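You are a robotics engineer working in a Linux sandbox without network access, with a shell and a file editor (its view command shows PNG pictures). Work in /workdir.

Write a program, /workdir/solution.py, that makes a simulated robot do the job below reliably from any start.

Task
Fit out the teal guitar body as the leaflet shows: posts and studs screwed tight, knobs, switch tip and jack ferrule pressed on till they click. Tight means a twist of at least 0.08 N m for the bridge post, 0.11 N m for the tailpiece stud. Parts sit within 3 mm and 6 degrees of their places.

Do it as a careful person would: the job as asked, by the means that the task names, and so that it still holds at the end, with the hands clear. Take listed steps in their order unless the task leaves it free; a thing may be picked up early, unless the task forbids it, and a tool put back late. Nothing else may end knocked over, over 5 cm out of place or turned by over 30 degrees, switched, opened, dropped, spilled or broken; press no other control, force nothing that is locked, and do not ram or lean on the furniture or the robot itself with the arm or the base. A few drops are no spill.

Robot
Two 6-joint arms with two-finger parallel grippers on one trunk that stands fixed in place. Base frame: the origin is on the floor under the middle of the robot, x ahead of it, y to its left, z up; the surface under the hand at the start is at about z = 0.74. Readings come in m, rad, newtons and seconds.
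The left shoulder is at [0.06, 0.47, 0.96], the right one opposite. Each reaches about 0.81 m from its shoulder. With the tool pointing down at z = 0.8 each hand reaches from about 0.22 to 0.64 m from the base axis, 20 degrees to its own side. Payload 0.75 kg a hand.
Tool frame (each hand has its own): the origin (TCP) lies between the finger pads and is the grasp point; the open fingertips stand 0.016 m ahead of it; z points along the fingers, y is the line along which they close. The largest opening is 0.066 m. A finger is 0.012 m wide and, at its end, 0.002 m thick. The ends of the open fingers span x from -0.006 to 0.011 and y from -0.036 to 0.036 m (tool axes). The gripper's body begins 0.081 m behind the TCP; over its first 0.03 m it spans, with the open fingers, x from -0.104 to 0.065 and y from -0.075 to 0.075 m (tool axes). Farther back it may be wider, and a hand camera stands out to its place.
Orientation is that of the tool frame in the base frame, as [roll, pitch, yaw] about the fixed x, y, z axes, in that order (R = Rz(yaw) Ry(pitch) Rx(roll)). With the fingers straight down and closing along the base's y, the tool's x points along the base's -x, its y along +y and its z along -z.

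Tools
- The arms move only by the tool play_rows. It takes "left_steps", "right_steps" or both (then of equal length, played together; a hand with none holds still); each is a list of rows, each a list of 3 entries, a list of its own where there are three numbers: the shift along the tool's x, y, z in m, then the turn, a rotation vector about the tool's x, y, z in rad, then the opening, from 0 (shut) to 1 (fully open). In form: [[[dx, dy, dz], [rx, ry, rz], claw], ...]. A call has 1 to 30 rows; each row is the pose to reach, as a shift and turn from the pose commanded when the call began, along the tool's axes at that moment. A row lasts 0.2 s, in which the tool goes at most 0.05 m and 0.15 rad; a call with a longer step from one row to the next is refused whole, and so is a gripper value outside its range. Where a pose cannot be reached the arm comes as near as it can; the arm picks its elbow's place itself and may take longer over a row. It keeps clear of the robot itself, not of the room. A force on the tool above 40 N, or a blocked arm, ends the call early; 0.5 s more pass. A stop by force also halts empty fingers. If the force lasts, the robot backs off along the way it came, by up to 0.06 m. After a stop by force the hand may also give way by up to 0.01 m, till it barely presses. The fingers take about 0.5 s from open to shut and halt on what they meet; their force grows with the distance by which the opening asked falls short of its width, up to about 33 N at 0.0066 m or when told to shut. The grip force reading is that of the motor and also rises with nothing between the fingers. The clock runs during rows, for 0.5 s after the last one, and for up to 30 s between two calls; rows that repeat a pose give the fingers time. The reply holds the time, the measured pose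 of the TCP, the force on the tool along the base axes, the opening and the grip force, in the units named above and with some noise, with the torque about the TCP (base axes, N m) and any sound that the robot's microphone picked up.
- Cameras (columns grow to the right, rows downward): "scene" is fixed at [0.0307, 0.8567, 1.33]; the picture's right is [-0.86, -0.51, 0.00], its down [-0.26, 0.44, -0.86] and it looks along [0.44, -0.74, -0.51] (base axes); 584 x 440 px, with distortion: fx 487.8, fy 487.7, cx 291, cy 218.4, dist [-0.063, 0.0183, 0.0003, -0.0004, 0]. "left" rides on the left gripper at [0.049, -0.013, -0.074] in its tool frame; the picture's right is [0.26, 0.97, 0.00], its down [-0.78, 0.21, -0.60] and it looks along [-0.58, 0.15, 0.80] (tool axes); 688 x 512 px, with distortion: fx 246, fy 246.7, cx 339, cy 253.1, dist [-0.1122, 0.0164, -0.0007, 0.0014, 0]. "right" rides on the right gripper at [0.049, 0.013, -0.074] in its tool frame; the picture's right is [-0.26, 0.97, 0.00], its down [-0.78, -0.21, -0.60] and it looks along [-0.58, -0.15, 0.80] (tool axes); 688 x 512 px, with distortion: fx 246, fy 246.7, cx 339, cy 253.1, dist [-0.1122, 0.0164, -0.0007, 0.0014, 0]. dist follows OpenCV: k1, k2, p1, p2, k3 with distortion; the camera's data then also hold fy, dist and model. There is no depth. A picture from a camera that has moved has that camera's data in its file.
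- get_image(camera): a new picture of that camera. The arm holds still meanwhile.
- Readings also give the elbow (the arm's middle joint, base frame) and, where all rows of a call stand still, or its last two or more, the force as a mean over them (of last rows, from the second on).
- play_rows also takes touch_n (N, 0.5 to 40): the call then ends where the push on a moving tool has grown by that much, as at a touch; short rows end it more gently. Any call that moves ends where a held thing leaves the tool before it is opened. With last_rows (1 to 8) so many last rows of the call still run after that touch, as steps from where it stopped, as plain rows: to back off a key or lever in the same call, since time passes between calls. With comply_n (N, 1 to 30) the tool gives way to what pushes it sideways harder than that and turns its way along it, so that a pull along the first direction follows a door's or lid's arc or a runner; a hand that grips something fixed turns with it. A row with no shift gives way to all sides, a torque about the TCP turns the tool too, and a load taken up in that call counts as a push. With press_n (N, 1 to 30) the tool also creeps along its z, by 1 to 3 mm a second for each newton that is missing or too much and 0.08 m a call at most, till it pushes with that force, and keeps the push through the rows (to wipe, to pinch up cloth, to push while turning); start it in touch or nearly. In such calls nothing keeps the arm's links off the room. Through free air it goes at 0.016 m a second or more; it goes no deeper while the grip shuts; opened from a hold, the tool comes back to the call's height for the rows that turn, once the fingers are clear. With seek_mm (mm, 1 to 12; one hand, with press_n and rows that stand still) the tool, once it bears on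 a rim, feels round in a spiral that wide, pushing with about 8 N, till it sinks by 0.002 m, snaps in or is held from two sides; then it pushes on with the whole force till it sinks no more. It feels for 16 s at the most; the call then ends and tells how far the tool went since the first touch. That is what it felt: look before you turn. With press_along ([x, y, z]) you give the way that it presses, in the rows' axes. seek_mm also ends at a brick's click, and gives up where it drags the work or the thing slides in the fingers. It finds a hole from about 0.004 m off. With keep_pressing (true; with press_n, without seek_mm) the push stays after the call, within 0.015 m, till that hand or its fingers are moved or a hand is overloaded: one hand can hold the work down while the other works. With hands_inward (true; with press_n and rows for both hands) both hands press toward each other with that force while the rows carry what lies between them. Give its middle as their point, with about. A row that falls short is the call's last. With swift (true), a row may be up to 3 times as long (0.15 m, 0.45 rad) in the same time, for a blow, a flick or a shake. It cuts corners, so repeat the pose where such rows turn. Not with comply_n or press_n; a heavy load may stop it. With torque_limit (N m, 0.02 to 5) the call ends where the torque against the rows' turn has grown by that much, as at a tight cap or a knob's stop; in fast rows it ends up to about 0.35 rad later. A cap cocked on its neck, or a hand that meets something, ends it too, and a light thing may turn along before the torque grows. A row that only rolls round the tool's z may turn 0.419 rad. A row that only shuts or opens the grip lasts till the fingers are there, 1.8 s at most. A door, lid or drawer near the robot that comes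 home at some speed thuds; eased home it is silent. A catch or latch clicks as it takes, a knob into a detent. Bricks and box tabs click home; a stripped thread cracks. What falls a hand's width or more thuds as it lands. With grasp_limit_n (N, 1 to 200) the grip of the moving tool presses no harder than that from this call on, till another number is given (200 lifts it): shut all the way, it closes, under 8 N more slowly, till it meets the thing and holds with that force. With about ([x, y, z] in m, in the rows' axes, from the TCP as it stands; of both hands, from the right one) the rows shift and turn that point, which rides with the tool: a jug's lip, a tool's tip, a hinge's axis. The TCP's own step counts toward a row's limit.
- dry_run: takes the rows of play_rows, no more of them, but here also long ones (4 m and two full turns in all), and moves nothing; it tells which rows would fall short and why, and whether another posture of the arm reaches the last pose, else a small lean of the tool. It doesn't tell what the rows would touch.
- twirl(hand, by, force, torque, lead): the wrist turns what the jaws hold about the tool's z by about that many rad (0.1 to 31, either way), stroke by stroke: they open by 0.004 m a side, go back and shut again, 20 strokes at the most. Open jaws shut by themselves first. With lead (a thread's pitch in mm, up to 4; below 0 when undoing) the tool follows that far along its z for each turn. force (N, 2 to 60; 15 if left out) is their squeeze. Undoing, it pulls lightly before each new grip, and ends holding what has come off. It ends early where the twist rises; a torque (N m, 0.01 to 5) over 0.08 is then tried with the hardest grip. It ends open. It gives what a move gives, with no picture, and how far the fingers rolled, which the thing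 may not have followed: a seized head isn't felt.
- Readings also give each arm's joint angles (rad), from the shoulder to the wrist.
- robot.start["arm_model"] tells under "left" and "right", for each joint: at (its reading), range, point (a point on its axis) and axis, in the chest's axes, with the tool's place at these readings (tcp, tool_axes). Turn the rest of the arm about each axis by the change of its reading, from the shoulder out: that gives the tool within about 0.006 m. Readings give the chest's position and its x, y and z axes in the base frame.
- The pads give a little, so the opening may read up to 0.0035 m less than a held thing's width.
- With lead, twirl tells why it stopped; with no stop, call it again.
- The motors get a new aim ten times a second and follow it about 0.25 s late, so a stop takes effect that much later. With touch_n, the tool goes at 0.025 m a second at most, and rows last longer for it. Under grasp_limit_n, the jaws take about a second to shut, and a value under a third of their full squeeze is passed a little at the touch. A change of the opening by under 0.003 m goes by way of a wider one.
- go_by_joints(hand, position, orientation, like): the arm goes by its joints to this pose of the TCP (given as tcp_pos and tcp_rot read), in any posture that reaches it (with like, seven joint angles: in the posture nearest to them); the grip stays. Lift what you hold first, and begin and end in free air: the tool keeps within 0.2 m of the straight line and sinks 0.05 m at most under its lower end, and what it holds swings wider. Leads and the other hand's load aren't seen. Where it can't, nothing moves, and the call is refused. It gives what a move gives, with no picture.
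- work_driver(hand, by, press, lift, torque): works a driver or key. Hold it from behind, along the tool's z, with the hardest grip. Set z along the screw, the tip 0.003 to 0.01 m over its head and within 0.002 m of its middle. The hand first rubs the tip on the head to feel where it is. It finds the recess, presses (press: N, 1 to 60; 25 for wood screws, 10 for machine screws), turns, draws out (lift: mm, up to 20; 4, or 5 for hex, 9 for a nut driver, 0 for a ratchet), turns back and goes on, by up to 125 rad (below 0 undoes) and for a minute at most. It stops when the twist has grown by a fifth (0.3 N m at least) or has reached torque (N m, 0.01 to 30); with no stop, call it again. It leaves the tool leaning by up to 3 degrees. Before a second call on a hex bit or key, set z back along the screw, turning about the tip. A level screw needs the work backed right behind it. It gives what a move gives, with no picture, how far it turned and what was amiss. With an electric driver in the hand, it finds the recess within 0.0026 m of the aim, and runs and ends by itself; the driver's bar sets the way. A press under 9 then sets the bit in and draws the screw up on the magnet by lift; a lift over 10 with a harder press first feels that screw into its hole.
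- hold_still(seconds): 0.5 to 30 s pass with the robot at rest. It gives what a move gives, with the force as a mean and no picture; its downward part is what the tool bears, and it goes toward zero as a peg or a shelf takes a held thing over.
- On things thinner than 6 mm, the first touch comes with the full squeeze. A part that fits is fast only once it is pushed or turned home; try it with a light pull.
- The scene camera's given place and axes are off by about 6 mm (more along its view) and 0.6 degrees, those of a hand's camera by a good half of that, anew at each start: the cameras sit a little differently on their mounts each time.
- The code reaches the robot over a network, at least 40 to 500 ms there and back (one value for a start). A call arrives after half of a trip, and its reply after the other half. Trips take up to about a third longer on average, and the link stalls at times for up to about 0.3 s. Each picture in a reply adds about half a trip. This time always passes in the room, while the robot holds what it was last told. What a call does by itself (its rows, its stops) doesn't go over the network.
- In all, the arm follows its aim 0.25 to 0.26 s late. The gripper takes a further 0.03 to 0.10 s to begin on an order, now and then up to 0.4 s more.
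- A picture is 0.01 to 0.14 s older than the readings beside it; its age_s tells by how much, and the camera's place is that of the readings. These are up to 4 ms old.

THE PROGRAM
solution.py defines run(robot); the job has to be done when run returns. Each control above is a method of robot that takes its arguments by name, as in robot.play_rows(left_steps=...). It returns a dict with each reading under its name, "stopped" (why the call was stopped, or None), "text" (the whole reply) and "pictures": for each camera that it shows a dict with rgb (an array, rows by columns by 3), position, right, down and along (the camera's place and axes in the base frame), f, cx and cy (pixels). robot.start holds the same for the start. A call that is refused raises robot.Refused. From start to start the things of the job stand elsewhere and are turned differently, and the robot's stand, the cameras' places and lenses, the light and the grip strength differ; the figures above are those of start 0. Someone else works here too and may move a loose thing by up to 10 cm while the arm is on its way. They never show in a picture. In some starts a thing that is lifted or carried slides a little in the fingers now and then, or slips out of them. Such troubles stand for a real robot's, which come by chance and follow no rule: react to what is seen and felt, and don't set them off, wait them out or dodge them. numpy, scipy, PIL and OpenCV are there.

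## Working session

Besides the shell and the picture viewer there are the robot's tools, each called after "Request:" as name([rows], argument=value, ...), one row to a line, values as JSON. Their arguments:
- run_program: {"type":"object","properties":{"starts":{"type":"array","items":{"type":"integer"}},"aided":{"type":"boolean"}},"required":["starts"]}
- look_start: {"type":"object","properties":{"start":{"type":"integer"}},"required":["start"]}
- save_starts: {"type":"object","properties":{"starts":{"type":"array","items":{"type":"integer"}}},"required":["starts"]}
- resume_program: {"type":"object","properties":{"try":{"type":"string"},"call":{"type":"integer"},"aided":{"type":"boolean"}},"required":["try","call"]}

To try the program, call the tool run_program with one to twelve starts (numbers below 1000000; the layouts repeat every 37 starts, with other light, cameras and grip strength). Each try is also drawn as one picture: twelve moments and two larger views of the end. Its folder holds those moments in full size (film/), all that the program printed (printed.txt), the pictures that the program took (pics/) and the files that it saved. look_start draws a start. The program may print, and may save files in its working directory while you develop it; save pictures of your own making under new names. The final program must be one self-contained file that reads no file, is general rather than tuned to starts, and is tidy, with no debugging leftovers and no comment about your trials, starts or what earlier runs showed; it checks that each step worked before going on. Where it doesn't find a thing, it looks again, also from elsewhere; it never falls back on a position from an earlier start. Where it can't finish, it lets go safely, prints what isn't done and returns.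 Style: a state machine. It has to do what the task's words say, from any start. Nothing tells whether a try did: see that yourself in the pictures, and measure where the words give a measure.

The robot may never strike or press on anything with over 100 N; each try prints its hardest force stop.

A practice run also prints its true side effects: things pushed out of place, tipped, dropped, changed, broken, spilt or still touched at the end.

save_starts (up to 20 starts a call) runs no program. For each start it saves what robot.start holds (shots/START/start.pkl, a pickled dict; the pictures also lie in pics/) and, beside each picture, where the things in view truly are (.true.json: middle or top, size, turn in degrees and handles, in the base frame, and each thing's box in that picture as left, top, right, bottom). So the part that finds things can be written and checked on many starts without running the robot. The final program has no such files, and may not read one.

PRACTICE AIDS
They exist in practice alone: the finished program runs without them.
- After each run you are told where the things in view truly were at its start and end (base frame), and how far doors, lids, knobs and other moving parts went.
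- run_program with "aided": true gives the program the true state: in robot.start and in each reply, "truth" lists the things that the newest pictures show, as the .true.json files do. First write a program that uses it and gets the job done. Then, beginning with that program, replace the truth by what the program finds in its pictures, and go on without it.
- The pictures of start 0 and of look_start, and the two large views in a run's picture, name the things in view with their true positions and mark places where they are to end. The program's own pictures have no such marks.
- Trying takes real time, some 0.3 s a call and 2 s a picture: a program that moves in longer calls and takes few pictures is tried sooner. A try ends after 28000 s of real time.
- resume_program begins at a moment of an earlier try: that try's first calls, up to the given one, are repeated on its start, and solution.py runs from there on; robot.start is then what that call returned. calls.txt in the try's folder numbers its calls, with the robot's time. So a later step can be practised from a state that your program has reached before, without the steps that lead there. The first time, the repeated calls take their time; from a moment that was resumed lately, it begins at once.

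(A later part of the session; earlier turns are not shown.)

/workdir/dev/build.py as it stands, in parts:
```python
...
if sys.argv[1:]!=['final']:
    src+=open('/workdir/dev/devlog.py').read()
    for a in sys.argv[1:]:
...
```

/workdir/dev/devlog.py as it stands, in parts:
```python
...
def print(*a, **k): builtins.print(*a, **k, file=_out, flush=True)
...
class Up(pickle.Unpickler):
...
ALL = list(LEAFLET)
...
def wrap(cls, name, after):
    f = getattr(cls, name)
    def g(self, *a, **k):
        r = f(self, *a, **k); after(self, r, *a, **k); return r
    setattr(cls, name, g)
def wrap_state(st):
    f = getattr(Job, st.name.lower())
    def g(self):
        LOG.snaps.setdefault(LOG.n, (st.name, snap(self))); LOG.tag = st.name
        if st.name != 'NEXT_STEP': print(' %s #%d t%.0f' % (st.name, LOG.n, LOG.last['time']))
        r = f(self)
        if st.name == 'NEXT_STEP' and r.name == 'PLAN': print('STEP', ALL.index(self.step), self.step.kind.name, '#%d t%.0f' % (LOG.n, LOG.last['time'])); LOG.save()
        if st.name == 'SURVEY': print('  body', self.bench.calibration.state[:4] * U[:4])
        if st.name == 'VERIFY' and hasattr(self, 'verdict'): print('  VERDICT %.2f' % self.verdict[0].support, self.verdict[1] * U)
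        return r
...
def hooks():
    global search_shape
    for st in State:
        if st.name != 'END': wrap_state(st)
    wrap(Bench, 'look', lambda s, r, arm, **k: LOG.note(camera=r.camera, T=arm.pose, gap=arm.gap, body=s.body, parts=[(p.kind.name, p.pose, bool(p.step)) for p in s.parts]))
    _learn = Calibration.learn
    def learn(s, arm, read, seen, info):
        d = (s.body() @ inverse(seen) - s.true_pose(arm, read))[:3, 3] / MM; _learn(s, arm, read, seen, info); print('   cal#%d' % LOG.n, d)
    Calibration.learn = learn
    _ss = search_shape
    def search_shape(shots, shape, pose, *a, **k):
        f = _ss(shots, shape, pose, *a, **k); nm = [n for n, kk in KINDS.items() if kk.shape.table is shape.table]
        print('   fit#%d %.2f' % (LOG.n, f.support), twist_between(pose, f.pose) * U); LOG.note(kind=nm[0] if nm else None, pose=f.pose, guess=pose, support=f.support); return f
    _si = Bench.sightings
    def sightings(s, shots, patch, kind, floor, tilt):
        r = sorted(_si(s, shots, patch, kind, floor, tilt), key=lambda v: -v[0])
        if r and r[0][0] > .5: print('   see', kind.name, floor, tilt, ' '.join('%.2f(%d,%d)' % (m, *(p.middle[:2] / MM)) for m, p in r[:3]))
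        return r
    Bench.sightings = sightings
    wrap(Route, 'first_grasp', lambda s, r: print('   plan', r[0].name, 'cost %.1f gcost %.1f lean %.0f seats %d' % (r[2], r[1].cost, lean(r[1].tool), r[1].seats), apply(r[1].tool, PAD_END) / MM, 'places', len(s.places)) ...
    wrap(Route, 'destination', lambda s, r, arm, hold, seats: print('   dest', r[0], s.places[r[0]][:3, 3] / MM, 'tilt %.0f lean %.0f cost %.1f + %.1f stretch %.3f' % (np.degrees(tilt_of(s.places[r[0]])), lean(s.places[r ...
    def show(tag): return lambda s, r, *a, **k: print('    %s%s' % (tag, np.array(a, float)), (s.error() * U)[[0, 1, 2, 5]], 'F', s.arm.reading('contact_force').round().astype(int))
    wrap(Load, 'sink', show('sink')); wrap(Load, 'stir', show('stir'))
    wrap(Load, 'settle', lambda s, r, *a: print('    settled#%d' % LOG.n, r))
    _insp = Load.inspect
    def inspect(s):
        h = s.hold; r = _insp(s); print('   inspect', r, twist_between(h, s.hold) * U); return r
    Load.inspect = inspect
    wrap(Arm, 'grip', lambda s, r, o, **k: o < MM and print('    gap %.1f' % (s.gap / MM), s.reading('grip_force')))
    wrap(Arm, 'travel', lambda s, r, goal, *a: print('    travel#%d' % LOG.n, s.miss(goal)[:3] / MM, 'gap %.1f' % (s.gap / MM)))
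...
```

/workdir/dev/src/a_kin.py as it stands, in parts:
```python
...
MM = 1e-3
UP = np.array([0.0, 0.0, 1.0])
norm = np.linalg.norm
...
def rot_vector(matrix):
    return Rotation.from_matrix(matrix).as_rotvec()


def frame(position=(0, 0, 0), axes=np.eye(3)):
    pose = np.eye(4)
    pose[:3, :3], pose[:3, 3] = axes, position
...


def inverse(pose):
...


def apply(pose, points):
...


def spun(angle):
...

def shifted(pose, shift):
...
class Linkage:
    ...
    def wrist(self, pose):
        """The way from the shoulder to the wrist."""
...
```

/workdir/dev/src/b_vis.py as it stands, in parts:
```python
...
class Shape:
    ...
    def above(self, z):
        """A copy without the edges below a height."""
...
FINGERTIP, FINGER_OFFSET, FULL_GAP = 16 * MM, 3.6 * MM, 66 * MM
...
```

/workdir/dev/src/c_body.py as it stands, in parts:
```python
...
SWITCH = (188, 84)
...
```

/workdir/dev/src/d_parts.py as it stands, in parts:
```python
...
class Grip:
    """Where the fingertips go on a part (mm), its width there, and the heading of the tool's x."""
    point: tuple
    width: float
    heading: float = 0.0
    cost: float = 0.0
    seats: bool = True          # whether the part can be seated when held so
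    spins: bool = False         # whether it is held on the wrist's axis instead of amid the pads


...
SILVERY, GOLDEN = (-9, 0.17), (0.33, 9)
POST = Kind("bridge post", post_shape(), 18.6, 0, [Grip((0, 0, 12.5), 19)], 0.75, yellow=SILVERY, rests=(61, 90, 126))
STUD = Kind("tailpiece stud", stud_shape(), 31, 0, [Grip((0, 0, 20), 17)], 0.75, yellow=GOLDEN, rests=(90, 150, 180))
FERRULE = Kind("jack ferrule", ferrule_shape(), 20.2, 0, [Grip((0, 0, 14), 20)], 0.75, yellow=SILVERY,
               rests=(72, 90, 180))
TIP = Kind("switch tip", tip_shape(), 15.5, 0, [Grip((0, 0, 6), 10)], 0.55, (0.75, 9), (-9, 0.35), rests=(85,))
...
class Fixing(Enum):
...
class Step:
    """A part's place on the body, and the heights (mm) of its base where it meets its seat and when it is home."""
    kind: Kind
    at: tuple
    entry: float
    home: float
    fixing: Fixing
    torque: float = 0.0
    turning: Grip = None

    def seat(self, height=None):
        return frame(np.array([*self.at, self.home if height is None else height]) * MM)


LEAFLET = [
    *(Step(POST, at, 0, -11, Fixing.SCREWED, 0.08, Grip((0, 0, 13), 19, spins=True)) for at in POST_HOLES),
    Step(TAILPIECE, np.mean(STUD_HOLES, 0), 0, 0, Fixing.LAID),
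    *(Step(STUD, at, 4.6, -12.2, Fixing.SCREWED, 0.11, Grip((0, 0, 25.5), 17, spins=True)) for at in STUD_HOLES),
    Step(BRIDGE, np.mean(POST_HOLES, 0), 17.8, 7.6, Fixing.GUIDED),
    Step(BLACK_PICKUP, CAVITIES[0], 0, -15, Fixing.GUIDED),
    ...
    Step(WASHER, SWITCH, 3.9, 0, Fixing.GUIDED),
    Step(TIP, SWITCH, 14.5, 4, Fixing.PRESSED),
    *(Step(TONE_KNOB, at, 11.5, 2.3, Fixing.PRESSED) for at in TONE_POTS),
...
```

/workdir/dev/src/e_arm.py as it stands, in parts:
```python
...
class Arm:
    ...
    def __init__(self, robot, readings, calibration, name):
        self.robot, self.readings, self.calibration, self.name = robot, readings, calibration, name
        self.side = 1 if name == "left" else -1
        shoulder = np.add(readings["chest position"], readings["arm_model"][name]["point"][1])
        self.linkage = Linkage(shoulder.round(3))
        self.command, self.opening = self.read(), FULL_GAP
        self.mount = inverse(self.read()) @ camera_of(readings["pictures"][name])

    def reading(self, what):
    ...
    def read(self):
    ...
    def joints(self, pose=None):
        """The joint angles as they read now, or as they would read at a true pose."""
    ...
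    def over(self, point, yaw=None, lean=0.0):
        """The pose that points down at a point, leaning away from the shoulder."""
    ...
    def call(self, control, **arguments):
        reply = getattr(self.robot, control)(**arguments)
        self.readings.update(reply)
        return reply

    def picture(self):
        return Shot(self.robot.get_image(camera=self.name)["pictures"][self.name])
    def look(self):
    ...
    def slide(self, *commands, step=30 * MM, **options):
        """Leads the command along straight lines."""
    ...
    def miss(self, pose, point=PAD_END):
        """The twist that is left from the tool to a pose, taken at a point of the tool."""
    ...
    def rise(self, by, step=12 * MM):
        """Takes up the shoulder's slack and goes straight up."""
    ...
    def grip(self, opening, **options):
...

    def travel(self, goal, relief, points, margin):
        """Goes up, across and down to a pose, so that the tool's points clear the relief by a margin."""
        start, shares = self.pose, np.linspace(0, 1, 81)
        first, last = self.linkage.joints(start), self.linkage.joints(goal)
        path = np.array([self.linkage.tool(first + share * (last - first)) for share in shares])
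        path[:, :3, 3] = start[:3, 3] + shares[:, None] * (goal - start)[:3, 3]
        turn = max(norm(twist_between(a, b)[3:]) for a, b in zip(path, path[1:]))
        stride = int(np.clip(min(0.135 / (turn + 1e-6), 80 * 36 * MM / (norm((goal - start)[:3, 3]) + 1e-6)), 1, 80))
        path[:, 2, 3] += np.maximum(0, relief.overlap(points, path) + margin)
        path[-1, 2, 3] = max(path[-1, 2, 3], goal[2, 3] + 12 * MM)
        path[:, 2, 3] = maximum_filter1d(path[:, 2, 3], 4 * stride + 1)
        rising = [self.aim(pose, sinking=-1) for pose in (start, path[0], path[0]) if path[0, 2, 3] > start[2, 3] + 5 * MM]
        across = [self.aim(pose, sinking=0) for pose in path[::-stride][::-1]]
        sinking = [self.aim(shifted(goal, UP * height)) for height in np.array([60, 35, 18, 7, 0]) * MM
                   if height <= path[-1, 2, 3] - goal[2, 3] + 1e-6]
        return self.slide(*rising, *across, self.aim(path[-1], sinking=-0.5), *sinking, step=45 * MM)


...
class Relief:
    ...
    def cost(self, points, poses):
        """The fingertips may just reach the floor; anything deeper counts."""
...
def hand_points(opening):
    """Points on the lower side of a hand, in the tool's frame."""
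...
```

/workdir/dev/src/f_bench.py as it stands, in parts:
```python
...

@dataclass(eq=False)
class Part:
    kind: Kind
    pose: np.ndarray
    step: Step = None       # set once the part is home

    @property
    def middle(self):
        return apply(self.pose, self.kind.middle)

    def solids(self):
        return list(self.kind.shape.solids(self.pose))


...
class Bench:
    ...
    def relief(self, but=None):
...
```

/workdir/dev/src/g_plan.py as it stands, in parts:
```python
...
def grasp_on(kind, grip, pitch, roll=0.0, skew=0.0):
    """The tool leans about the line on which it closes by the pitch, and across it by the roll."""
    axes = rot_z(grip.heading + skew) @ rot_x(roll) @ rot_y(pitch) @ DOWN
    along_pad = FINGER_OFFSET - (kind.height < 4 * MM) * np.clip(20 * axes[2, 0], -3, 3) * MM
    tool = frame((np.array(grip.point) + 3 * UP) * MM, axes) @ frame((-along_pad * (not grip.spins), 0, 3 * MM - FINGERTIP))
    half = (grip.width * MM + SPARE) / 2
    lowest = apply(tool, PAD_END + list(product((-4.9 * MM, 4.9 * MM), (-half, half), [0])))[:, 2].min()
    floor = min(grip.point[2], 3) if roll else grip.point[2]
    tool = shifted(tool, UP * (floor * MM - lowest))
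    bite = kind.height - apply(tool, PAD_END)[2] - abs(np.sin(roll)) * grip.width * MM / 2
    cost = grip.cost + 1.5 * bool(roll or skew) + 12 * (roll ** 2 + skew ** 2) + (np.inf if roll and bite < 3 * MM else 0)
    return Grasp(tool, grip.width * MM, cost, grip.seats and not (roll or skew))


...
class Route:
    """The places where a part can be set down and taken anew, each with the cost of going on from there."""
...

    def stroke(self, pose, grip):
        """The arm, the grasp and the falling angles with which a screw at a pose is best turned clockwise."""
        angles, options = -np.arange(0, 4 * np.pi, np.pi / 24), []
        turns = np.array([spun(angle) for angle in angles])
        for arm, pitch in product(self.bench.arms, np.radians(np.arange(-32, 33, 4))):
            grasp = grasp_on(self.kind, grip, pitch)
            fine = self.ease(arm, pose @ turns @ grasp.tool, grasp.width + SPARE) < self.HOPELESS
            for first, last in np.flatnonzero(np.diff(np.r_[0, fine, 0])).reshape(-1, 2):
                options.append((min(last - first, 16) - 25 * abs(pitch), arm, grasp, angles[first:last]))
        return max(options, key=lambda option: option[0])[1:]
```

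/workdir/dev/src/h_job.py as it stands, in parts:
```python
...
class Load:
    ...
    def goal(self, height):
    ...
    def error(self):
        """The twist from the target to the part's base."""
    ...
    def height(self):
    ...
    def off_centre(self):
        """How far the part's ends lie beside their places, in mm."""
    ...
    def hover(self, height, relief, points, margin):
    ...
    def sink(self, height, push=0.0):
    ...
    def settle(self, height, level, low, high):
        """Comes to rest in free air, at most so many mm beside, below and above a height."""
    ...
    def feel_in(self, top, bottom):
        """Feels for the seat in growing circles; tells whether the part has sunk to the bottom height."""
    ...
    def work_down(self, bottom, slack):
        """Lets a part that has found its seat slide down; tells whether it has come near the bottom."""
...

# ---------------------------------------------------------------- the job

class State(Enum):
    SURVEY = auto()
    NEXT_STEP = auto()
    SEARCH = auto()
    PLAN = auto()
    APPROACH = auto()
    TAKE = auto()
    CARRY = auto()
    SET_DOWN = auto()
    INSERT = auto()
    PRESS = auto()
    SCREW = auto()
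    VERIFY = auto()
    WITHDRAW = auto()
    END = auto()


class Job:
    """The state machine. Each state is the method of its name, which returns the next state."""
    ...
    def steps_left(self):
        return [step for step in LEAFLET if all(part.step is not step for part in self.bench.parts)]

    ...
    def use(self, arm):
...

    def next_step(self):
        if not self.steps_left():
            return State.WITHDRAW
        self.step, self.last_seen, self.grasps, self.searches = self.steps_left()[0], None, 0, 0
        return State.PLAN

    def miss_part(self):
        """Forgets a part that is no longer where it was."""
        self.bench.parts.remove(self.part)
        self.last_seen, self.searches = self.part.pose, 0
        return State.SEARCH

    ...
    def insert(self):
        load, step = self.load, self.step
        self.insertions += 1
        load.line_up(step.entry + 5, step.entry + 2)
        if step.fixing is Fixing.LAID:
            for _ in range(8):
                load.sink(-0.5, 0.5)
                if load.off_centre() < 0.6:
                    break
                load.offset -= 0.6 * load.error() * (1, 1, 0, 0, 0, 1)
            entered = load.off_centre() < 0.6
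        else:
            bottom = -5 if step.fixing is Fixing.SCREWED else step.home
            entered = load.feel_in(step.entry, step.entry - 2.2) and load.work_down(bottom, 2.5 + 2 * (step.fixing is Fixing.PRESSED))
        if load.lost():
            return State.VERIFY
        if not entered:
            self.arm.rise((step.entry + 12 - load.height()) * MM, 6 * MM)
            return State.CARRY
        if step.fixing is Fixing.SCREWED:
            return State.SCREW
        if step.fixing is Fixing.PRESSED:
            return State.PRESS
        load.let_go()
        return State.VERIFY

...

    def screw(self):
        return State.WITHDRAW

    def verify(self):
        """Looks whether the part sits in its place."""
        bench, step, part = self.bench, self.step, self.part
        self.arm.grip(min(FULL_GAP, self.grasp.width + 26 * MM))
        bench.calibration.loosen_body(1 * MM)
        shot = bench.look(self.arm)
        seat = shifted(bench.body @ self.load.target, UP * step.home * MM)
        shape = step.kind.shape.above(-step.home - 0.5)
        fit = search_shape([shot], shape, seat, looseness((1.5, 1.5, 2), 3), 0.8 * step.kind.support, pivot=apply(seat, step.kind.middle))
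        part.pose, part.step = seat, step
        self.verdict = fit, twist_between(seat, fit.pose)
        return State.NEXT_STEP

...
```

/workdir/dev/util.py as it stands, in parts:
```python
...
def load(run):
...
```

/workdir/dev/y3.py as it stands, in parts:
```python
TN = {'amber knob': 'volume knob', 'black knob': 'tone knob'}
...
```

```bash
cd /workdir/dev; python3 - <<'E'
import pickle
L=pickle.load(open('/workdir/runs/014_start1/log.pkl','rb'))
l=[l for l in L if l['n']==87][0]; print({k:v for k,v in l['reply'].items() if not k.startswith(('left','right','chest','text'))})
print(l['reply']['text'][:200], '...', l['reply']['text'][-420:])
L=pickle.load(open('/workdir/runs/014_start5/log.pkl','rb'))
print([(l['n'],t['centre'][:2],t['yaw']) for l in L if l['n']>250 for t in l['reply'].get('truth') or [] if t['name']=='tailpiece'])
E
grep -n "heard\|STEP\|VERDICT\|False\|stopped" ../runs/014_start3/out.txt | cut -c1-120; grep -n "stopped" ../runs/014_start8/out.txt
```

```text
{'stopped': None, 'time': 134.4, 'heard': 'snap', 'truth': [{'name': 'neck pickup', 'centre': [0.297, -0.235, 0.752], 'size': [0.038, 0.07, 0.025], 'yaw': 84.0, 'tilt': 0, 'foot_top_z': [0.74, 0.765]}, {'name': 'pickup ring', 'centre': [0.463, -0.239, 0.744], 'size': [0.047, 0.09, 0.008], 'yaw': 95.0, 'tilt': 0, 'foot_top_z': [0.74, 0.748]}, {'name': 'bridge pickup', 'centre': [0.346, -0.377, 0.752], 'size': [0.038, 0.07, 0.025], 'yaw': -130.0, 'tilt': 0, 'foot_top_z': [0.74, 0.765]}, {'name': 'pickup ring', 'centre': [0.594, -0.491, 0.744], 'size': [0.047, 0.09, 0.008], 'yaw': 118.0, 'tilt': 0, 'foot_top_z': [0.74, 0.748]}, {'name': 'guitar bridge', 'centre': [0.48, -0.307, 0.746], 'size': [0.014, 0.092, 0.013], 'yaw': 89.0, 'tilt': 0, 'foot_top_z': [0.74, 0.753]}, {'name': 'tailpiece',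 'centre': [0.461, -0.4, 0.746], 'size': [0.018, 0.102, 0.012], 'yaw': -84.0, 'tilt': 0, 'foot_top_z': [0.74, 0.752]}, {'name': 'white pickguard', 'centre': [0.391, -0.028, 0.785], 'size': [0.154, 0.047, 0.003], 'yaw': -90.0, 'tilt': 0, 'foot_top_z': [0.784, 0.787]}, {'name': 'switch washer', 'centre': [0.498, 0.43, 0.757], 'size': [0.033, 0.033, 0.002], 'yaw': -90.0, 'tilt': 0, 'foot_top_z': [0.756, 0.758]}, {'name': 'bridge post', 'centre': [0.681, -0.251, 0.754], 'size': [0.02, 0.02, 0.029], 'yaw': -51.0, 'tilt': 0, 'foot_top_z': [0.74, 0.769]}, {'name': 'tailpiece stud', 'centre': [0.684, -0.434, 0.755], 'size': [0.017, 0.017, 0.031], 'yaw': 138.0, 'tilt': 0, 'foot_top_z': [0.74, 0.771]}, {'name': 'bridge post', 'centre': [0.643, -0.366, 0.754], 'size': [0.02, 0.02, 0.029], 'yaw': -3.0, 'tilt': 0, 'foot_top_z': [0.74, 0.769]}, {'name': 'tailpiece stud', 'centre': [0.474, -0.353, 0.755], 'size': [0.017, 0.017, 0.031], 'yaw': -178.0, 'tilt': 0, 'foot_top_z': [0.74, 0.771]}, {'name': 'volume knob', 'centre': [0.638, 0.322, 0.747], 'size': [0.024, 0.024, 0.015], 'yaw': -92.0, 'tilt': 0, 'foot_top_z': [0.74, 0.755]}, {'name': 'volume knob', 'centre': [0.544, 0.521, 0.747], 'size': [0.024, 0.024, 0.015], 'yaw': 54.0, 'tilt': 0, 'foot_top_z': [0.74, 0.755]}, {'name': 'tone knob', 'centre': [0.406, 0.32, 0.747], 'size': [0.024, 0.024, 0.015], 'yaw': -138.0, 'tilt': 0, 'foot_top_z': [0.74, 0.755]}, {'name': 'tone knob', 'centre': [0.401, 0.46, 0.747], 'size': [0.024, 0.024, 0.015], 'yaw': 130.0, 'tilt': 0, 'foot_top_z': [0.74, 0.755]}], 'pictures': {}}
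time: 134.4
left_tcp_pos: [0.4139, 0.2087, 0.8087]
left_tcp_rot: [-3.133, 0.019, 2.581]
left_contact_force: [-2.2, 2.7, 6.0]
left_wrist_torque: [-0.13, -0.13, 0.02]
left_finger_gap: 0.0
left_grip_forc ... 
right_contact_force: [0.3, -0.9, -1.0]
right_wrist_torque: [0.02, -0.01, 0.0]
right_finger_gap: 0.0659
right_grip_force: 0.0
right_joint angles: [0.335, -0.199, 0.0, 2.203, -0.031, 1.148, 0.099]
right_elbow: [0.059, -0.47, 1.2659]
left joints allow a turn about the tool's z of: [3.142, -2.967]
chest position: [0.0002, -0.0002, 0.9599]
chest axes: [[1.0, 0.0, 0.0], [0.0, 1.0, 0.0001], [0.0, -0.0001, 1.0]]
heard: snap
[(251, [0.462, 0.176], -90.0), (252, [0.462, 0.176], -90.0), (253, [0.462, 0.176], -90.0), (254, [0.462, 0.176], -91.0), (255, [0.462, 0.176], -91.0), (256, [0.462, 0.176], -91.0), (257, [0.462, 0.176], -91.0), (258, [0.462, 0.176], -91.0), (259, [0.462, 0.176], -91.0), (260, [0.462, 0.176], -91.0), (261, [0.462, 0.176], -91.0), (262, [0.462, 0.176], -91.0), (263, [0.462, 0.176], -91.0), (264, [0.462, 0.176], -91.0), (265, [0.462, 0.176], -91.0), (266, [0.462, 0.176], -91.0), (267, [0.462, 0.176], -91.0), (268, [0.462, 0.176], -91.0), (269, [0.462, 0.176], -91.0), (270, [0.462, 0.176], -91.0), (271, [0.462, 0.176], -91.0), (272, [0.462, 0.176], -91.0), (273, [0.462, 0.176], -91.0), (274, [0.462, 0.176], -91.0), (275, [0.462, 0.176], -91.0), (276, [0.462, 0.176], -91.0), (277, [0.462, 0.176], -91.0), (278, [0.462, 0.176], -91.0), (279, [0.462, 0.176], -91.0), (280, [0.462, 0.176], -91.0), (281, [0.462, 0.176], -91.0), (282, [0.462, 0.176], -91.0), (283, [0.462, 0.176], -91.0), (284, [0.462, 0.176], -91.0), (285, [0.462, 0.176], -91.0), (286, [0.462, 0.176], -91.0), (287, [0.462, 0.176], -91.0), (288, [0.462, 0.176], -91.0), (289, [0.461, 0.176], -90.0), (290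, [0.462, 0.176], -90.0), (291, [0.462, 0.176], -90.0), (292, [0.462, 0.176], -90.0), (293, [0.462, 0.176], -90.0), (294, [0.462, 0.176], -90.0), (295, [0.462, 0.176], -90.0), (296, [0.462, 0.176], -90.0), (297, [0.462, 0.176], -90.0), (298, [0.462, 0.176], -90.0), (299, [0.462, 0.176], -90.0), (300, [0.462, 0.176], -90.0), (301, [0.462, 0.176], -90.0), (302, [0.462, 0.176], -90.0), (303, [0.462, 0.176], -90.0), (304, [0.462, 0.176], -90.0), (305, [0.462, 0.176], -90.0), (306, [0.462, 0.176], -90.0), (307, [0.462, 0.176], -90.0), (308, [0.462, 0.176], -90.0), (309, [0.462, 0.176], -90.0), (310, [0.462, 0.176], -90.0), (311, [0.462, 0.176], -90.0), (312, [0.462, 0.176], -90.0), (313, [0.462, 0.176], -90.0), (314, [0.462, 0.176], -90.0), (315, [0.462, 0.176], -90.0), (316, [0.462, 0.176], -90.0), (317, [0.462, 0.176], -90.0), (318, [0.462, 0.176], -90.0), (319, [0.462, 0.176], -90.0), (320, [0.462, 0.176], -90.0), (321, [0.462, 0.176], -90.0), (322, [0.462, 0.176], -90.0), (323, [0.462, 0.176], -90.0), (324, [0.462, 0.176], -90.0), (325, [0.462, 0.176], -90.0), (326, [0.462, 0.176], -90.0), (327, [0.462, 0.176], -90.0), (328, [0.462, 0.176], -90.0), (329, [0.462, 0.176], -90.0), (330, [0.462, 0.176], -90.0), (331, [0.462, 0.176], -90.0), (332, [0.462, 0.176], -90.0), (333, [0.462, 0.176], -90.0), (334, [0.462, 0.176], -90.0), (335, [0.462, 0.176], -90.0), (336, [0.462, 0.176], -90.0), (337, [0.462, 0.176], -90.0), (338, [0.462, 0.176], -90.0), (339, [0.462, 0.176], -90.0), (340, [0.462, 0.176], -90.0), (341, [0.462, 0.176], -90.0), (342, [0.462, 0.176], -90.0), (343, [0.462, 0.176], -90.0), (344, [0.462, 0.176], -90.0), (345, [0.462, 0.176], -90.0), (346, [0.462, 0.176], -90.0), (347, [0.462, 0.176], -90.0), (348, [0.462, 0.176], -90.0), (349, [0.462, 0.176], -90.0), (350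, [0.462, 0.176], -90.0), (351, [0.462, 0.176], -90.0), (352, [0.462, 0.176], -90.0), (353, [0.462, 0.176], -90.0), (354, [0.462, 0.176], -90.0), (355, [0.462, 0.176], -90.0), (356, [0.462, 0.176], -90.0), (357, [0.462, 0.176], -90.0), (358, [0.462, 0.176], -90.0), (359, [0.462, 0.176], -90.0), (360, [0.462, 0.176], -90.0), (361, [0.462, 0.176], -90.0), (362, [0.462, 0.176], -90.0), (363, [0.462, 0.176], -90.0), (364, [0.462, 0.176], -90.0), (365, [0.462, 0.176], -90.0), (366, [0.462, 0.176], -90.0), (367, [0.462, 0.176], -90.0), (368, [0.462, 0.176], -90.0), (369, [0.462, 0.176], -90.0), (370, [0.462, 0.176], -90.0), (371, [0.462, 0.176], -90.0), (372, [0.462, 0.176], -90.0), (373, [0.462, 0.176], -90.0), (374, [0.462, 0.176], -90.0), (375, [0.462, 0.176], -90.0), (376, [0.462, 0.176], -90.0), (377, [0.462, 0.176], -90.0), (378, [0.462, 0.176], -90.0), (379, [0.462, 0.176], -90.0), (380, [0.462, 0.176], -90.0), (381, [0.462, 0.176], -90.0), (382, [0.462, 0.176], -90.0), (383, [0.462, 0.176], -90.0), (384, [0.462, 0.176], -90.0), (385, [0.462, 0.176], -90.0), (386, [0.462, 0.176], -90.0), (387, [0.462, 0.176], -90.0), (388, [0.462, 0.176], -90.0), (389, [0.462, 0.176], -90.0), (390, [0.462, 0.176], -90.0), (391, [0.462, 0.176], -90.0), (392, [0.462, 0.176], -90.0), (393, [0.462, 0.176], -90.0), (394, [0.462, 0.176], -90.0), (395, [0.462, 0.176], -90.0), (396, [0.462, 0.176], -90.0), (397, [0.462, 0.176], -90.0), (398, [0.462, 0.176], -90.0), (399, [0.462, 0.176], -90.0), (400, [0.462, 0.176], -90.0), (401, [0.462, 0.176], -90.0), (402, [0.462, 0.176], -90.0), (403, [0.461, 0.176], -90.0), (404, [0.461, 0.176], -90.0), (405, [0.483, 0.14], -29.0), (406, [0.483, 0.14], -29.0), (407, [0.474, 0.146], -44.0), (408, [0.474, 0.146], -44.0), (409, [0.474, 0.146], -44.0), (410, [0.474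, 0.146], -44.0), (411, [0.474, 0.146], -44.0), (412, [0.474, 0.146], -44.0), (413, [0.474, 0.146], -44.0), (414, [0.474, 0.146], -44.0), (415, [0.474, 0.146], -44.0), (416, [0.474, 0.146], -44.0), (417, [0.474, 0.146], -44.0), (418, [0.474, 0.146], -44.0), (419, [0.474, 0.146], -44.0), (420, [0.474, 0.146], -44.0), (421, [0.485, 0.136], -25.0), (422, [0.483, 0.137], -24.0)]
28:STEP 10 pickguard #34 t46
63:  VERDICT 0.78 [-0.1  0.5 -0.8 -0.5  0.9 -0.2]
64:STEP 11 jack ferrule #61 t100
114:   !#102 play_rows: heard: snap
120:   !#107 play_rows: stopped in row 2 (left hand): the force on the tool passed its limit at 43 N (the readings are f
127:  VERDICT 0.92 [-0.4 -0.1  0.2 -1.   0.3 -0. ]
128:STEP 12 switch washer #112 t156
178:    settled#150 False
198:  VERDICT 0.91 [ 0.2 -0.5 -0.3  0.2 -0.3 -0. ]
199:STEP 13 switch tip #163 t222
274:   !#224 play_rows: heard: snap
292:  VERDICT 0.61 [-0.3 -0.2  2.8 -1.2  2.3 -0. ]
293:STEP 14 black knob #241 t321
317:    settled#261 False
329:   !#268 play_rows: heard: snap
345:  VERDICT 0.73 [-0.6  0.1  0.7 -0.1  1.   0. ]
346:STEP 15 black knob #283 t367
376:   !#304 play_rows: heard: snap
392:  VERDICT 0.76 [-0.7  0.3  1.2 -0.2  0.8  0. ]
393:STEP 16 amber knob #319 t406
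418:    settled#337 False
430:   !#344 play_rows: heard: snap
446:  VERDICT 0.79 [-0.7  0.7  2.2 -0.7 -1.6  0. ]
447:STEP 17 amber knob #359 t448
478:   !#381 play_rows: heard: snap
495:  VERDICT 0.80 [-0.9  0.7  2.2 -0.6 -1.8  0. ]
93:   !#156 play_rows: stopped in row 3 (left hand): the force on the tool passed its limit at 40 N (the readings are from after the stop);M
106:    if self.call("play_rows", **{f"{self.name}_steps": rows}, **options)["stopped"]:
```

```bash
cd /workdir/dev; python3 - <<'E'
p='src/d_parts.py'; s=open(p).read()
s=s.replace('''@dataclass(eq=False)
class Step:''','''@dataclass
class Thread:
    """The height (mm) of a screw's base where its thread begins, the twist (N m) that is tight, and the grip for turning."""
    start: float
    torque: float
    grip: Grip
    pitch: float = 1.25


@dataclass(eq=False)
class Step:''')
s=s.replace('''    torque: float = 0.0
    turning: Grip = None
''','''    thread: Thread = None
''')
s=s.replace("Step(POST, at, 0, -11, Fixing.SCREWED, 0.08, Grip((0, 0, 13), 19, spins=True))","Step(POST, at, 0, -11, Fixing.SCREWED, Thread(-6, 0.08, Grip((0, 0, 14.2), 20)))")
s=s.replace("Step(STUD, at, 4.6, -12.2, Fixing.SCREWED, 0.11, Grip((0, 0, 25.5), 17, spins=True))","Step(STUD, at, 4.6, -11.5, Fixing.SCREWED, Thread(-4, 0.11, Grip((0, 0, 26.5), 17)))")
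s=s.replace("    spins: bool = False         # whether it is held on the wrist's axis instead of amid the pads\n","")
s=s.replace("Step(TIP, SWITCH, 14.5, 4,","Step(TIP, SWITCH, 14.5, 5.7,")
s=s.replace("[Grip((0, 0, 14), 20)], 0.75, yellow=SILVERY","[Grip((0, 0, 16), 20)], 0.75, yellow=SILVERY")
open(p,'w').write(s)

p='src/g_plan.py'; s=open(p).read()
s=s.replace("frame((-along_pad * (not grip.spins), 0, 3 * MM - FINGERTIP))","frame((-along_pad, 0, 3 * MM - FINGERTIP))")
a=s.index('\n    def stroke(self'); s=s[:a]+'\n\n'
open(p,'w').write(s)

p='src/e_arm.py'; s=open(p).read()
s=s.replace('''        self.readings.update(reply)
        return reply
''','''        self.readings.update(reply)
        self.sounds += str(reply.get("heard") or "")
        return reply
''')
s=s.replace("self.command, self.opening = self.read(), FULL_GAP","self.command, self.opening, self.sounds = self.read(), FULL_GAP, \"\"")
s=s.replace('''    def travel(self''','''    def roll(self, angle, opening, pace=0.41, rest=0, **options):
        """Sets the fingers and then rolls the wrist; tells whether it got to the end."""
        start, before, self.opening = self.command, self.joints()[5], opening
        turns = [*np.linspace(0, angle, int(abs(angle) / pace) + 2), *[angle] * rest]
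        rows = [[[0, 0, 0], [0, 0, float(turn)], opening / FULL_GAP] for turn in turns]
        if not self.call("play_rows", **{f"{self.name}_steps": rows}, **options)["stopped"]:
            self.command = start @ spun(angle)
            return True
        self.command = self.read()
        self.slide(start @ spun(self.joints()[5] - before))
        return False

    def travel(self''')
open(p,'w').write(s)

p='src/f_bench.py'; s=open(p).read()
s=s.replace("    step: Step = None       # set once the part is home\n","    step: Step = None       # set once the part is in its seat\n    fast: bool = False      # whether it is home there\n")
open(p,'w').write(s)

p='src/h_job.py'; s=open(p).read()
s=s.replace('''# ---------------------------------------------------------------- the job
''','''class Screw(Load):
    """A screw that stands in its bushing, and the hand that turns it by rolling its wrist."""

    def __init__(self, bench, part):
        self.thread, self.home, seat = part.step.thread, part.step.home, bench.body @ part.step.seat()
        self.level, self.opening = self.thread.start, self.thread.grip.width * MM + 8 * MM
        pinch = apply(seat, np.array(self.thread.grip.point) * MM)
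        arm = min(bench.arms, key=lambda each: norm(pinch - each.linkage.shoulder))
        beyond = norm((pinch - arm.linkage.shoulder)[:2]) - 0.584
        tool = arm.over(pinch, lean=max(0, beyond) / (arm.linkage.HAND + FINGERTIP)) @ frame(-FINGERTIP * UP)
        rolls = np.arange(-2.7, 2.71, 0.05)
        tools = np.array([tool @ spun(roll) for roll in rolls - arm.joints(tool)[5]])
        points = hand_points(self.opening)
        dips = pinch[2] - (tools[:, 2, :3] @ points.T + tools[:, 2, 3:]).min(1)
        fine = (dips < max(2.2 * MM, dips.min() + 1.9 * MM)) & (bench.relief(but=part).cost(points, tools) < Route.HOPELESS)
        runs = np.flatnonzero(np.diff(np.r_[0, fine, 0])).reshape(-1, 2)
        first, last = max(runs, key=np.ptp, default=(40, 68))
        super().__init__(bench, arm, part, inverse(tools[first]) @ seat)
        self.target, self.span = part.step.seat(0), rolls[last - 1] - rolls[first]

    def centre(self):
        """Puts the open fingers round the screw, with the arm's weight off them."""
        if self.off_centre() > 1.5 or not -1.0 < self.height() - self.level < 1.6:
            if self.height() < self.level - 1.0:
                self.arm.rise(7 * MM, 6 * MM)
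            self.settle(self.level, 1.0, 0.6, 1.4)
            self.sink(self.level, -3)

    def stroke(self, squeeze, pace, torque):
        """Turns the screw once through the span, or till it resists with the torque; tells whether it did."""
        arm, start = self.arm, self.arm.joints()[5]
        resisted = not arm.roll(self.span, 0, pace, grasp_limit_n=squeeze, torque_limit=torque)
        turned, self.gap = arm.joints()[5] - start, arm.gap
        self.level = max(self.home, self.level - self.thread.pitch * turned / (2 * np.pi))
        if self.height() < self.home - 1.5:
            arm.grip(self.opening, grasp_limit_n=200)
            arm.rise(6 * MM, 6 * MM)
        arm.roll(-turned, self.opening, grasp_limit_n=200)
        return resisted


# ---------------------------------------------------------------- the job
''')
s=s.replace("    SCREW = auto()\n","    REACH_SCREW = auto()\n    RUN_DOWN = auto()\n    TIGHTEN = auto()\n")
s=s.replace("return [step for step in LEAFLET if all(part.step is not step for part in self.bench.parts)]","return [step for step in LEAFLET if not any(part.step is step and part.fast for part in self.bench.parts)]")
a=s.index("    def next_step(self):"); b=s.index("    def miss_part(self):")
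s=s[:a]+'''    def next_step(self):
        """Takes the steps in their order. Both screws of a pair are put in before either is turned."""
        steps = self.steps_left()
        if not steps:
            return State.WITHDRAW
        seated = {part.step: part for part in self.bench.parts}
        self.step = min((step for step in steps if step.kind is steps[0].kind), key=lambda step: step in seated)
        self.part, self.last_seen, self.grasps, self.searches = seated.get(self.step), None, 0, 0
        return State.REACH_SCREW if self.part else State.PLAN

'''+s[b:]
s=s.replace('''            bottom = -5 if step.fixing is Fixing.SCREWED else step.home
            entered = load.feel_in(step.entry, step.entry - 2.2) and load.work_down(bottom, 2.5 + 2 * (step.fixing is Fixing.PRESSED))
''','''            bottom = step.thread.start if step.thread else step.home
            slack = {Fixing.SCREWED: 1.7, Fixing.GUIDED: 2.5, Fixing.PRESSED: 4.5}[step.fixing]
            self.arm.sounds = ""
            entered = load.feel_in(step.entry, step.entry - 2.2) and load.work_down(bottom, slack)
''')
s=s.replace('''        if step.fixing is Fixing.SCREWED:
            return State.SCREW
''','')
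a=s.index("    def screw(self):"); b=s.index("    def verify(self):")
s=s[:a]+'''    def reach_screw(self):
        self.load = screw = Screw(self.bench, self.part)
        self.use(screw.arm)
        screw.arm.opening = screw.opening
        screw.hover(screw.level + 24, self.bench.relief(), hand_points(screw.opening), 16 * MM)
        self.bench.look(screw.arm)
        return State.RUN_DOWN

    def run_down(self):
        self.load.centre()
        return State.TIGHTEN if self.load.stroke(12, 0.41, 0.07) else State.RUN_DOWN

    def tighten(self):
        return State.NEXT_STEP

'''+s[b:]
s=s.replace('''        seat = shifted(bench.body @ self.load.target, UP * step.home * MM)
        shape = step.kind.shape.above(-step.home - 0.5)''','''        height = step.thread.start if step.thread else step.home
        seat = shifted(bench.body @ self.load.target, UP * height * MM)
        shape = step.kind.shape.above(-height - 0.5)''')
s=s.replace("        part.pose, part.step = seat, step\n","        part.pose, part.step, part.fast = seat, step, not step.thread\n")
open(p,'w').write(s)

p='devlog.py'; s=open(p).read()
s=s.replace("if st.name == 'NEXT_STEP' and r.name == 'PLAN':","if st.name == 'NEXT_STEP' and r.name in ('PLAN', 'REACH_SCREW'):")
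s=s.replace("    wrap(Arm, 'grip',","""    wrap(Arm, 'roll', lambda s, r, a, *aa, **k: print('    roll#%d %.2f' % (LOG.n, a), r, (JOB.load.error() * U)[:3], 'tip', -s.miss(JOB.load.goal(JOB.load.level), FINGERTIP * UP)[:3] / MM, 'lvl %.1f gap %.1f lag %.1f T %.2f' % (JOB.load.level, s.gap / MM, rot_vector((inverse(s.read()) @ s.command)[:3, :3])[2] * 1e3, s.reading('wrist_torque')[2]), 'Fz %d' % s.reading('contact_force')[2], truth(JOB)))
    wrap(Arm, 'grip',""")
s=s.replace("    def g(self):\n        LOG.snaps","    def g(self):\n        global JOB\n        JOB = self\n        LOG.snaps")
s+='''TN = {'amber knob': 'volume knob', 'black knob': 'tone knob', 'bridge': 'guitar bridge'}
def truth(job):
    c = (job.bench.body @ job.step.seat())[:2, 3]; n = job.step.kind.name
    T = [t for t in LOG.last.get('truth') or [] if t['name'] == TN.get(n, n) and norm(np.array(t['centre'][:2]) - c) < .025]
    return 'yaw %d tilt %d foot %d' % (T[0]['yaw'], T[0]['tilt'], T[0]['foot_top_z'][0] * 1e3 + .5) if T else ''
'''
open(p,'w').write(s)
E
cat > y4.py <<'E'
def tighten(self):
    s = self.load; a = s.arm; k = ALL.index(self.step)
    s.centre()
    if k in (0, 3):
        for _ in range(3): a.roll(.03, s.opening, rest=3)
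        for d in [.015] * 6 + [.03] * 6 + [.06] * 3: a.roll(d, 0, rest=3, grasp_limit_n=20)
        for d in [.03] * 5 + [.06] * 3: a.roll(d, 0, rest=3, grasp_limit_n=200)
        for d in [-.015] * 8 + [-.05] * 4: a.roll(d, 0, rest=3, grasp_limit_n=200)
    else:
        for T in (.1, .15, .2, .25):
            a.roll(.6, 0, .02, grasp_limit_n=25, torque_limit=T); a.roll(-.05, s.opening, grasp_limit_n=200)
        for d in [-.012] * 6: a.roll(d, 0, rest=3, grasp_limit_n=200)
    a.grip(s.opening, grasp_limit_n=200); a.rise(.03); self.part.fast = True; self.part.pose = self.bench.body @ self.step.seat()
    return State.NEXT_STEP
Job.tighten = tighten
_rd = Job.run_down
def run_down(self):
    self.load.count = getattr(self.load, 'count', 0) + self.load.span
    return State.TIGHTEN if self.load.count > 50 else _rd(self)
Job.run_down = run_down
LEAFLET[:] = ALL[:6]
E
python3 build.py y4.py
```

```text
(no output)
```

Request:
run_program(starts=[5,3], aided=true)

```text
start 5: the program ran to its end; ended at 345 s after 213 calls; force stops 0; side effects: none; picture: runs/015_start5/film.png
truly, at the start (base frame, m): neck pickup middle [0.337, -0.193, 0.752], turned -91.0 degrees; pickup ring middle [0.578, -0.443, 0.744], turned -137.0 degrees; bridge pickup middle [0.723, -0.279, 0.752], turned 140.0 degrees; pickup ring middle [0.449, -0.194, 0.744], turned 93.0 degrees; guitar bridge middle [0.342, -0.297, 0.746], turned -12.0 degrees; tailpiece middle [0.325, -0.401, 0.746], turned 65.0 degrees; white pickguard middle [0.589, 0.431, 0.758], turned -91.0 degrees; switch washer middle [0.515, 0.488, 0.757], turned -91.0 degrees; bridge post middle [0.467, -0.301, 0.754], turned -109.0 degrees; tailpiece stud middle [0.492, -0.237, 0.755],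 turned 17.0 degrees; bridge post middle [0.286, -0.339, 0.754], turned 117.0 degrees; tailpiece stud middle [0.392, -0.311, 0.755], turned 44.0 degrees; volume knob middle [0.267, 0.166, 0.747], turned -99.0 degrees; volume knob middle [0.298, 0.401, 0.747], turned -133.0 degrees; tone knob middle [0.409, 0.565, 0.747], turned -150.0 degrees; tone knob middle [0.433, 0.517, 0.747], turned -12.0 degrees
truly, at the end (base frame, m): neck pickup middle [0.337, -0.193, 0.752], turned -91.0 degrees; pickup ring middle [0.578, -0.443, 0.744], turned -137.0 degrees; bridge pickup middle [0.723, -0.279, 0.752], turned 140.0 degrees; pickup ring middle [0.449, -0.194, 0.744], turned 93.0 degrees; guitar bridge middle [0.342, -0.297, 0.746], turned -12.0 degrees; tailpiece middle [0.325, -0.401, 0.746], turned 65.0 degrees; white pickguard middle [0.589, 0.431, 0.758], turned -91.0 degrees; switch washer middle [0.515, 0.488, 0.757], turned -91.0 degrees; bridge post middle [0.499, 0.129, 0.788], turned -54.0 degrees; bridge post middle [0.425, 0.129, 0.791], turned -15.0 degrees; tailpiece stud middle [0.392, -0.311, 0.755], turned 44.0 degrees; volume knob middle [0.267, 0.166, 0.747], turned -99.0 degrees; volume knob middle [0.298, 0.401, 0.747], turned -133.0 degrees; tone knob middle [0.409, 0.565, 0.747], turned -150.0 degrees; tone knob middle [0.433, 0.517, 0.747], turned -12.0 degrees; switch tip middle [0.344, 0.428, 0.749], turned 34.0 degrees
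t, control)(**arguments)
  File "solution.py", line 1862, in f
    t = time.time(); r = getattr(s.r, n)(**k)
                         ~~~~~~~~~~~~~~~^^^^^
           ~~~~~~~~~~~~^^
Refused: the rows must be a list of 1 to 30 entries

calls 212 pics 33 sim 345 wall 313 cpu 31 left [1, 2, 3, 4, 5]

start 3: the program ran to its end; ended at 289 s after 176 calls; force stops 0; side effects: none; picture: runs/015_start3/film.png
truly, at the start (base frame, m): neck pickup middle [0.365, -0.327, 0.752], turned 101.0 degrees; pickup ring middle [0.681, -0.279, 0.744], turned 86.0 degrees; bridge pickup middle [0.379, -0.526, 0.752], turned 79.0 degrees; pickup ring middle [0.476, -0.389, 0.744], turned 104.0 degrees; guitar bridge middle [0.347, -0.436, 0.746], turned 55.0 degrees; tailpiece middle [0.522, -0.51, 0.746], turned -141.0 degrees; white pickguard middle [0.576, 0.306, 0.758], turned -89.0 degrees; switch washer middle [0.499, 0.36, 0.757], turned -89.0 degrees; bridge post middle [0.637, -0.331, 0.754], turned -84.0 degrees; tailpiece stud middle [0.73, -0.455, 0.755], turned -171.0 degrees; bridge post middle [0.521, -0.288, 0.754], turned 129.0 degrees; tailpiece stud middle [0.449, -0.303, 0.755], turned -88.0 degrees; volume knob middle [0.313, 0.229, 0.747], turned 102.0 degrees; volume knob middle [0.361, 0.295, 0.747], turned 141.0 degrees; tone knob middle [0.406, 0.293, 0.747], turned 172.0 degrees; tone knob middle [0.374, 0.346, 0.747], turned -26.0 degrees
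truly, at the end (base frame, m): neck pickup middle [0.365, -0.327, 0.752], turned 101.0 degrees; pickup ring middle [0.681, -0.279, 0.744], turned 86.0 degrees; bridge pickup middle [0.379, -0.526, 0.752], turned 79.0 degrees; pickup ring middle [0.476, -0.389, 0.744], turned 104.0 degrees; guitar bridge middle [0.347, -0.436, 0.746], turned 55.0 degrees; tailpiece middle [0.522, -0.51, 0.746], turned -141.0 degrees; white pickguard middle [0.576, 0.306, 0.758], turned -89.0 degrees; bridge post middle [0.426, 0.027, 0.792], turned -99.0 degrees; tailpiece stud middle [0.73, -0.455, 0.755], turned -171.0 degrees; bridge post middle [0.5, 0.027, 0.788], turned 129.0 degrees; tailpiece stud middle [0.449, -0.303, 0.755], turned -88.0 degrees; volume knob middle [0.313, 0.229, 0.747], turned 102.0 degrees; volume knob middle [0.361, 0.295, 0.747], turned 141.0 degrees; tone knob middle [0.406, 0.293, 0.747], turned 172.0 degrees; tone knob middle [0.374, 0.346, 0.747], turned -26.0 degrees; jack ferrule middle [0.413, 0.253, 0.75], turned -5.0 degrees
t, control)(**arguments)
  File "solution.py", line 1862, in f
    t = time.time(); r = getattr(s.r, n)(**k)
                         ~~~~~~~~~~~~~~~^^^^^
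           ~~~~~~~~~~~~^^
Refused: the rows must be a list of 1 to 30 entries

calls 175 pics 24 sim 288 wall 257 cpu 28 left [1, 2, 3, 4, 5]
```

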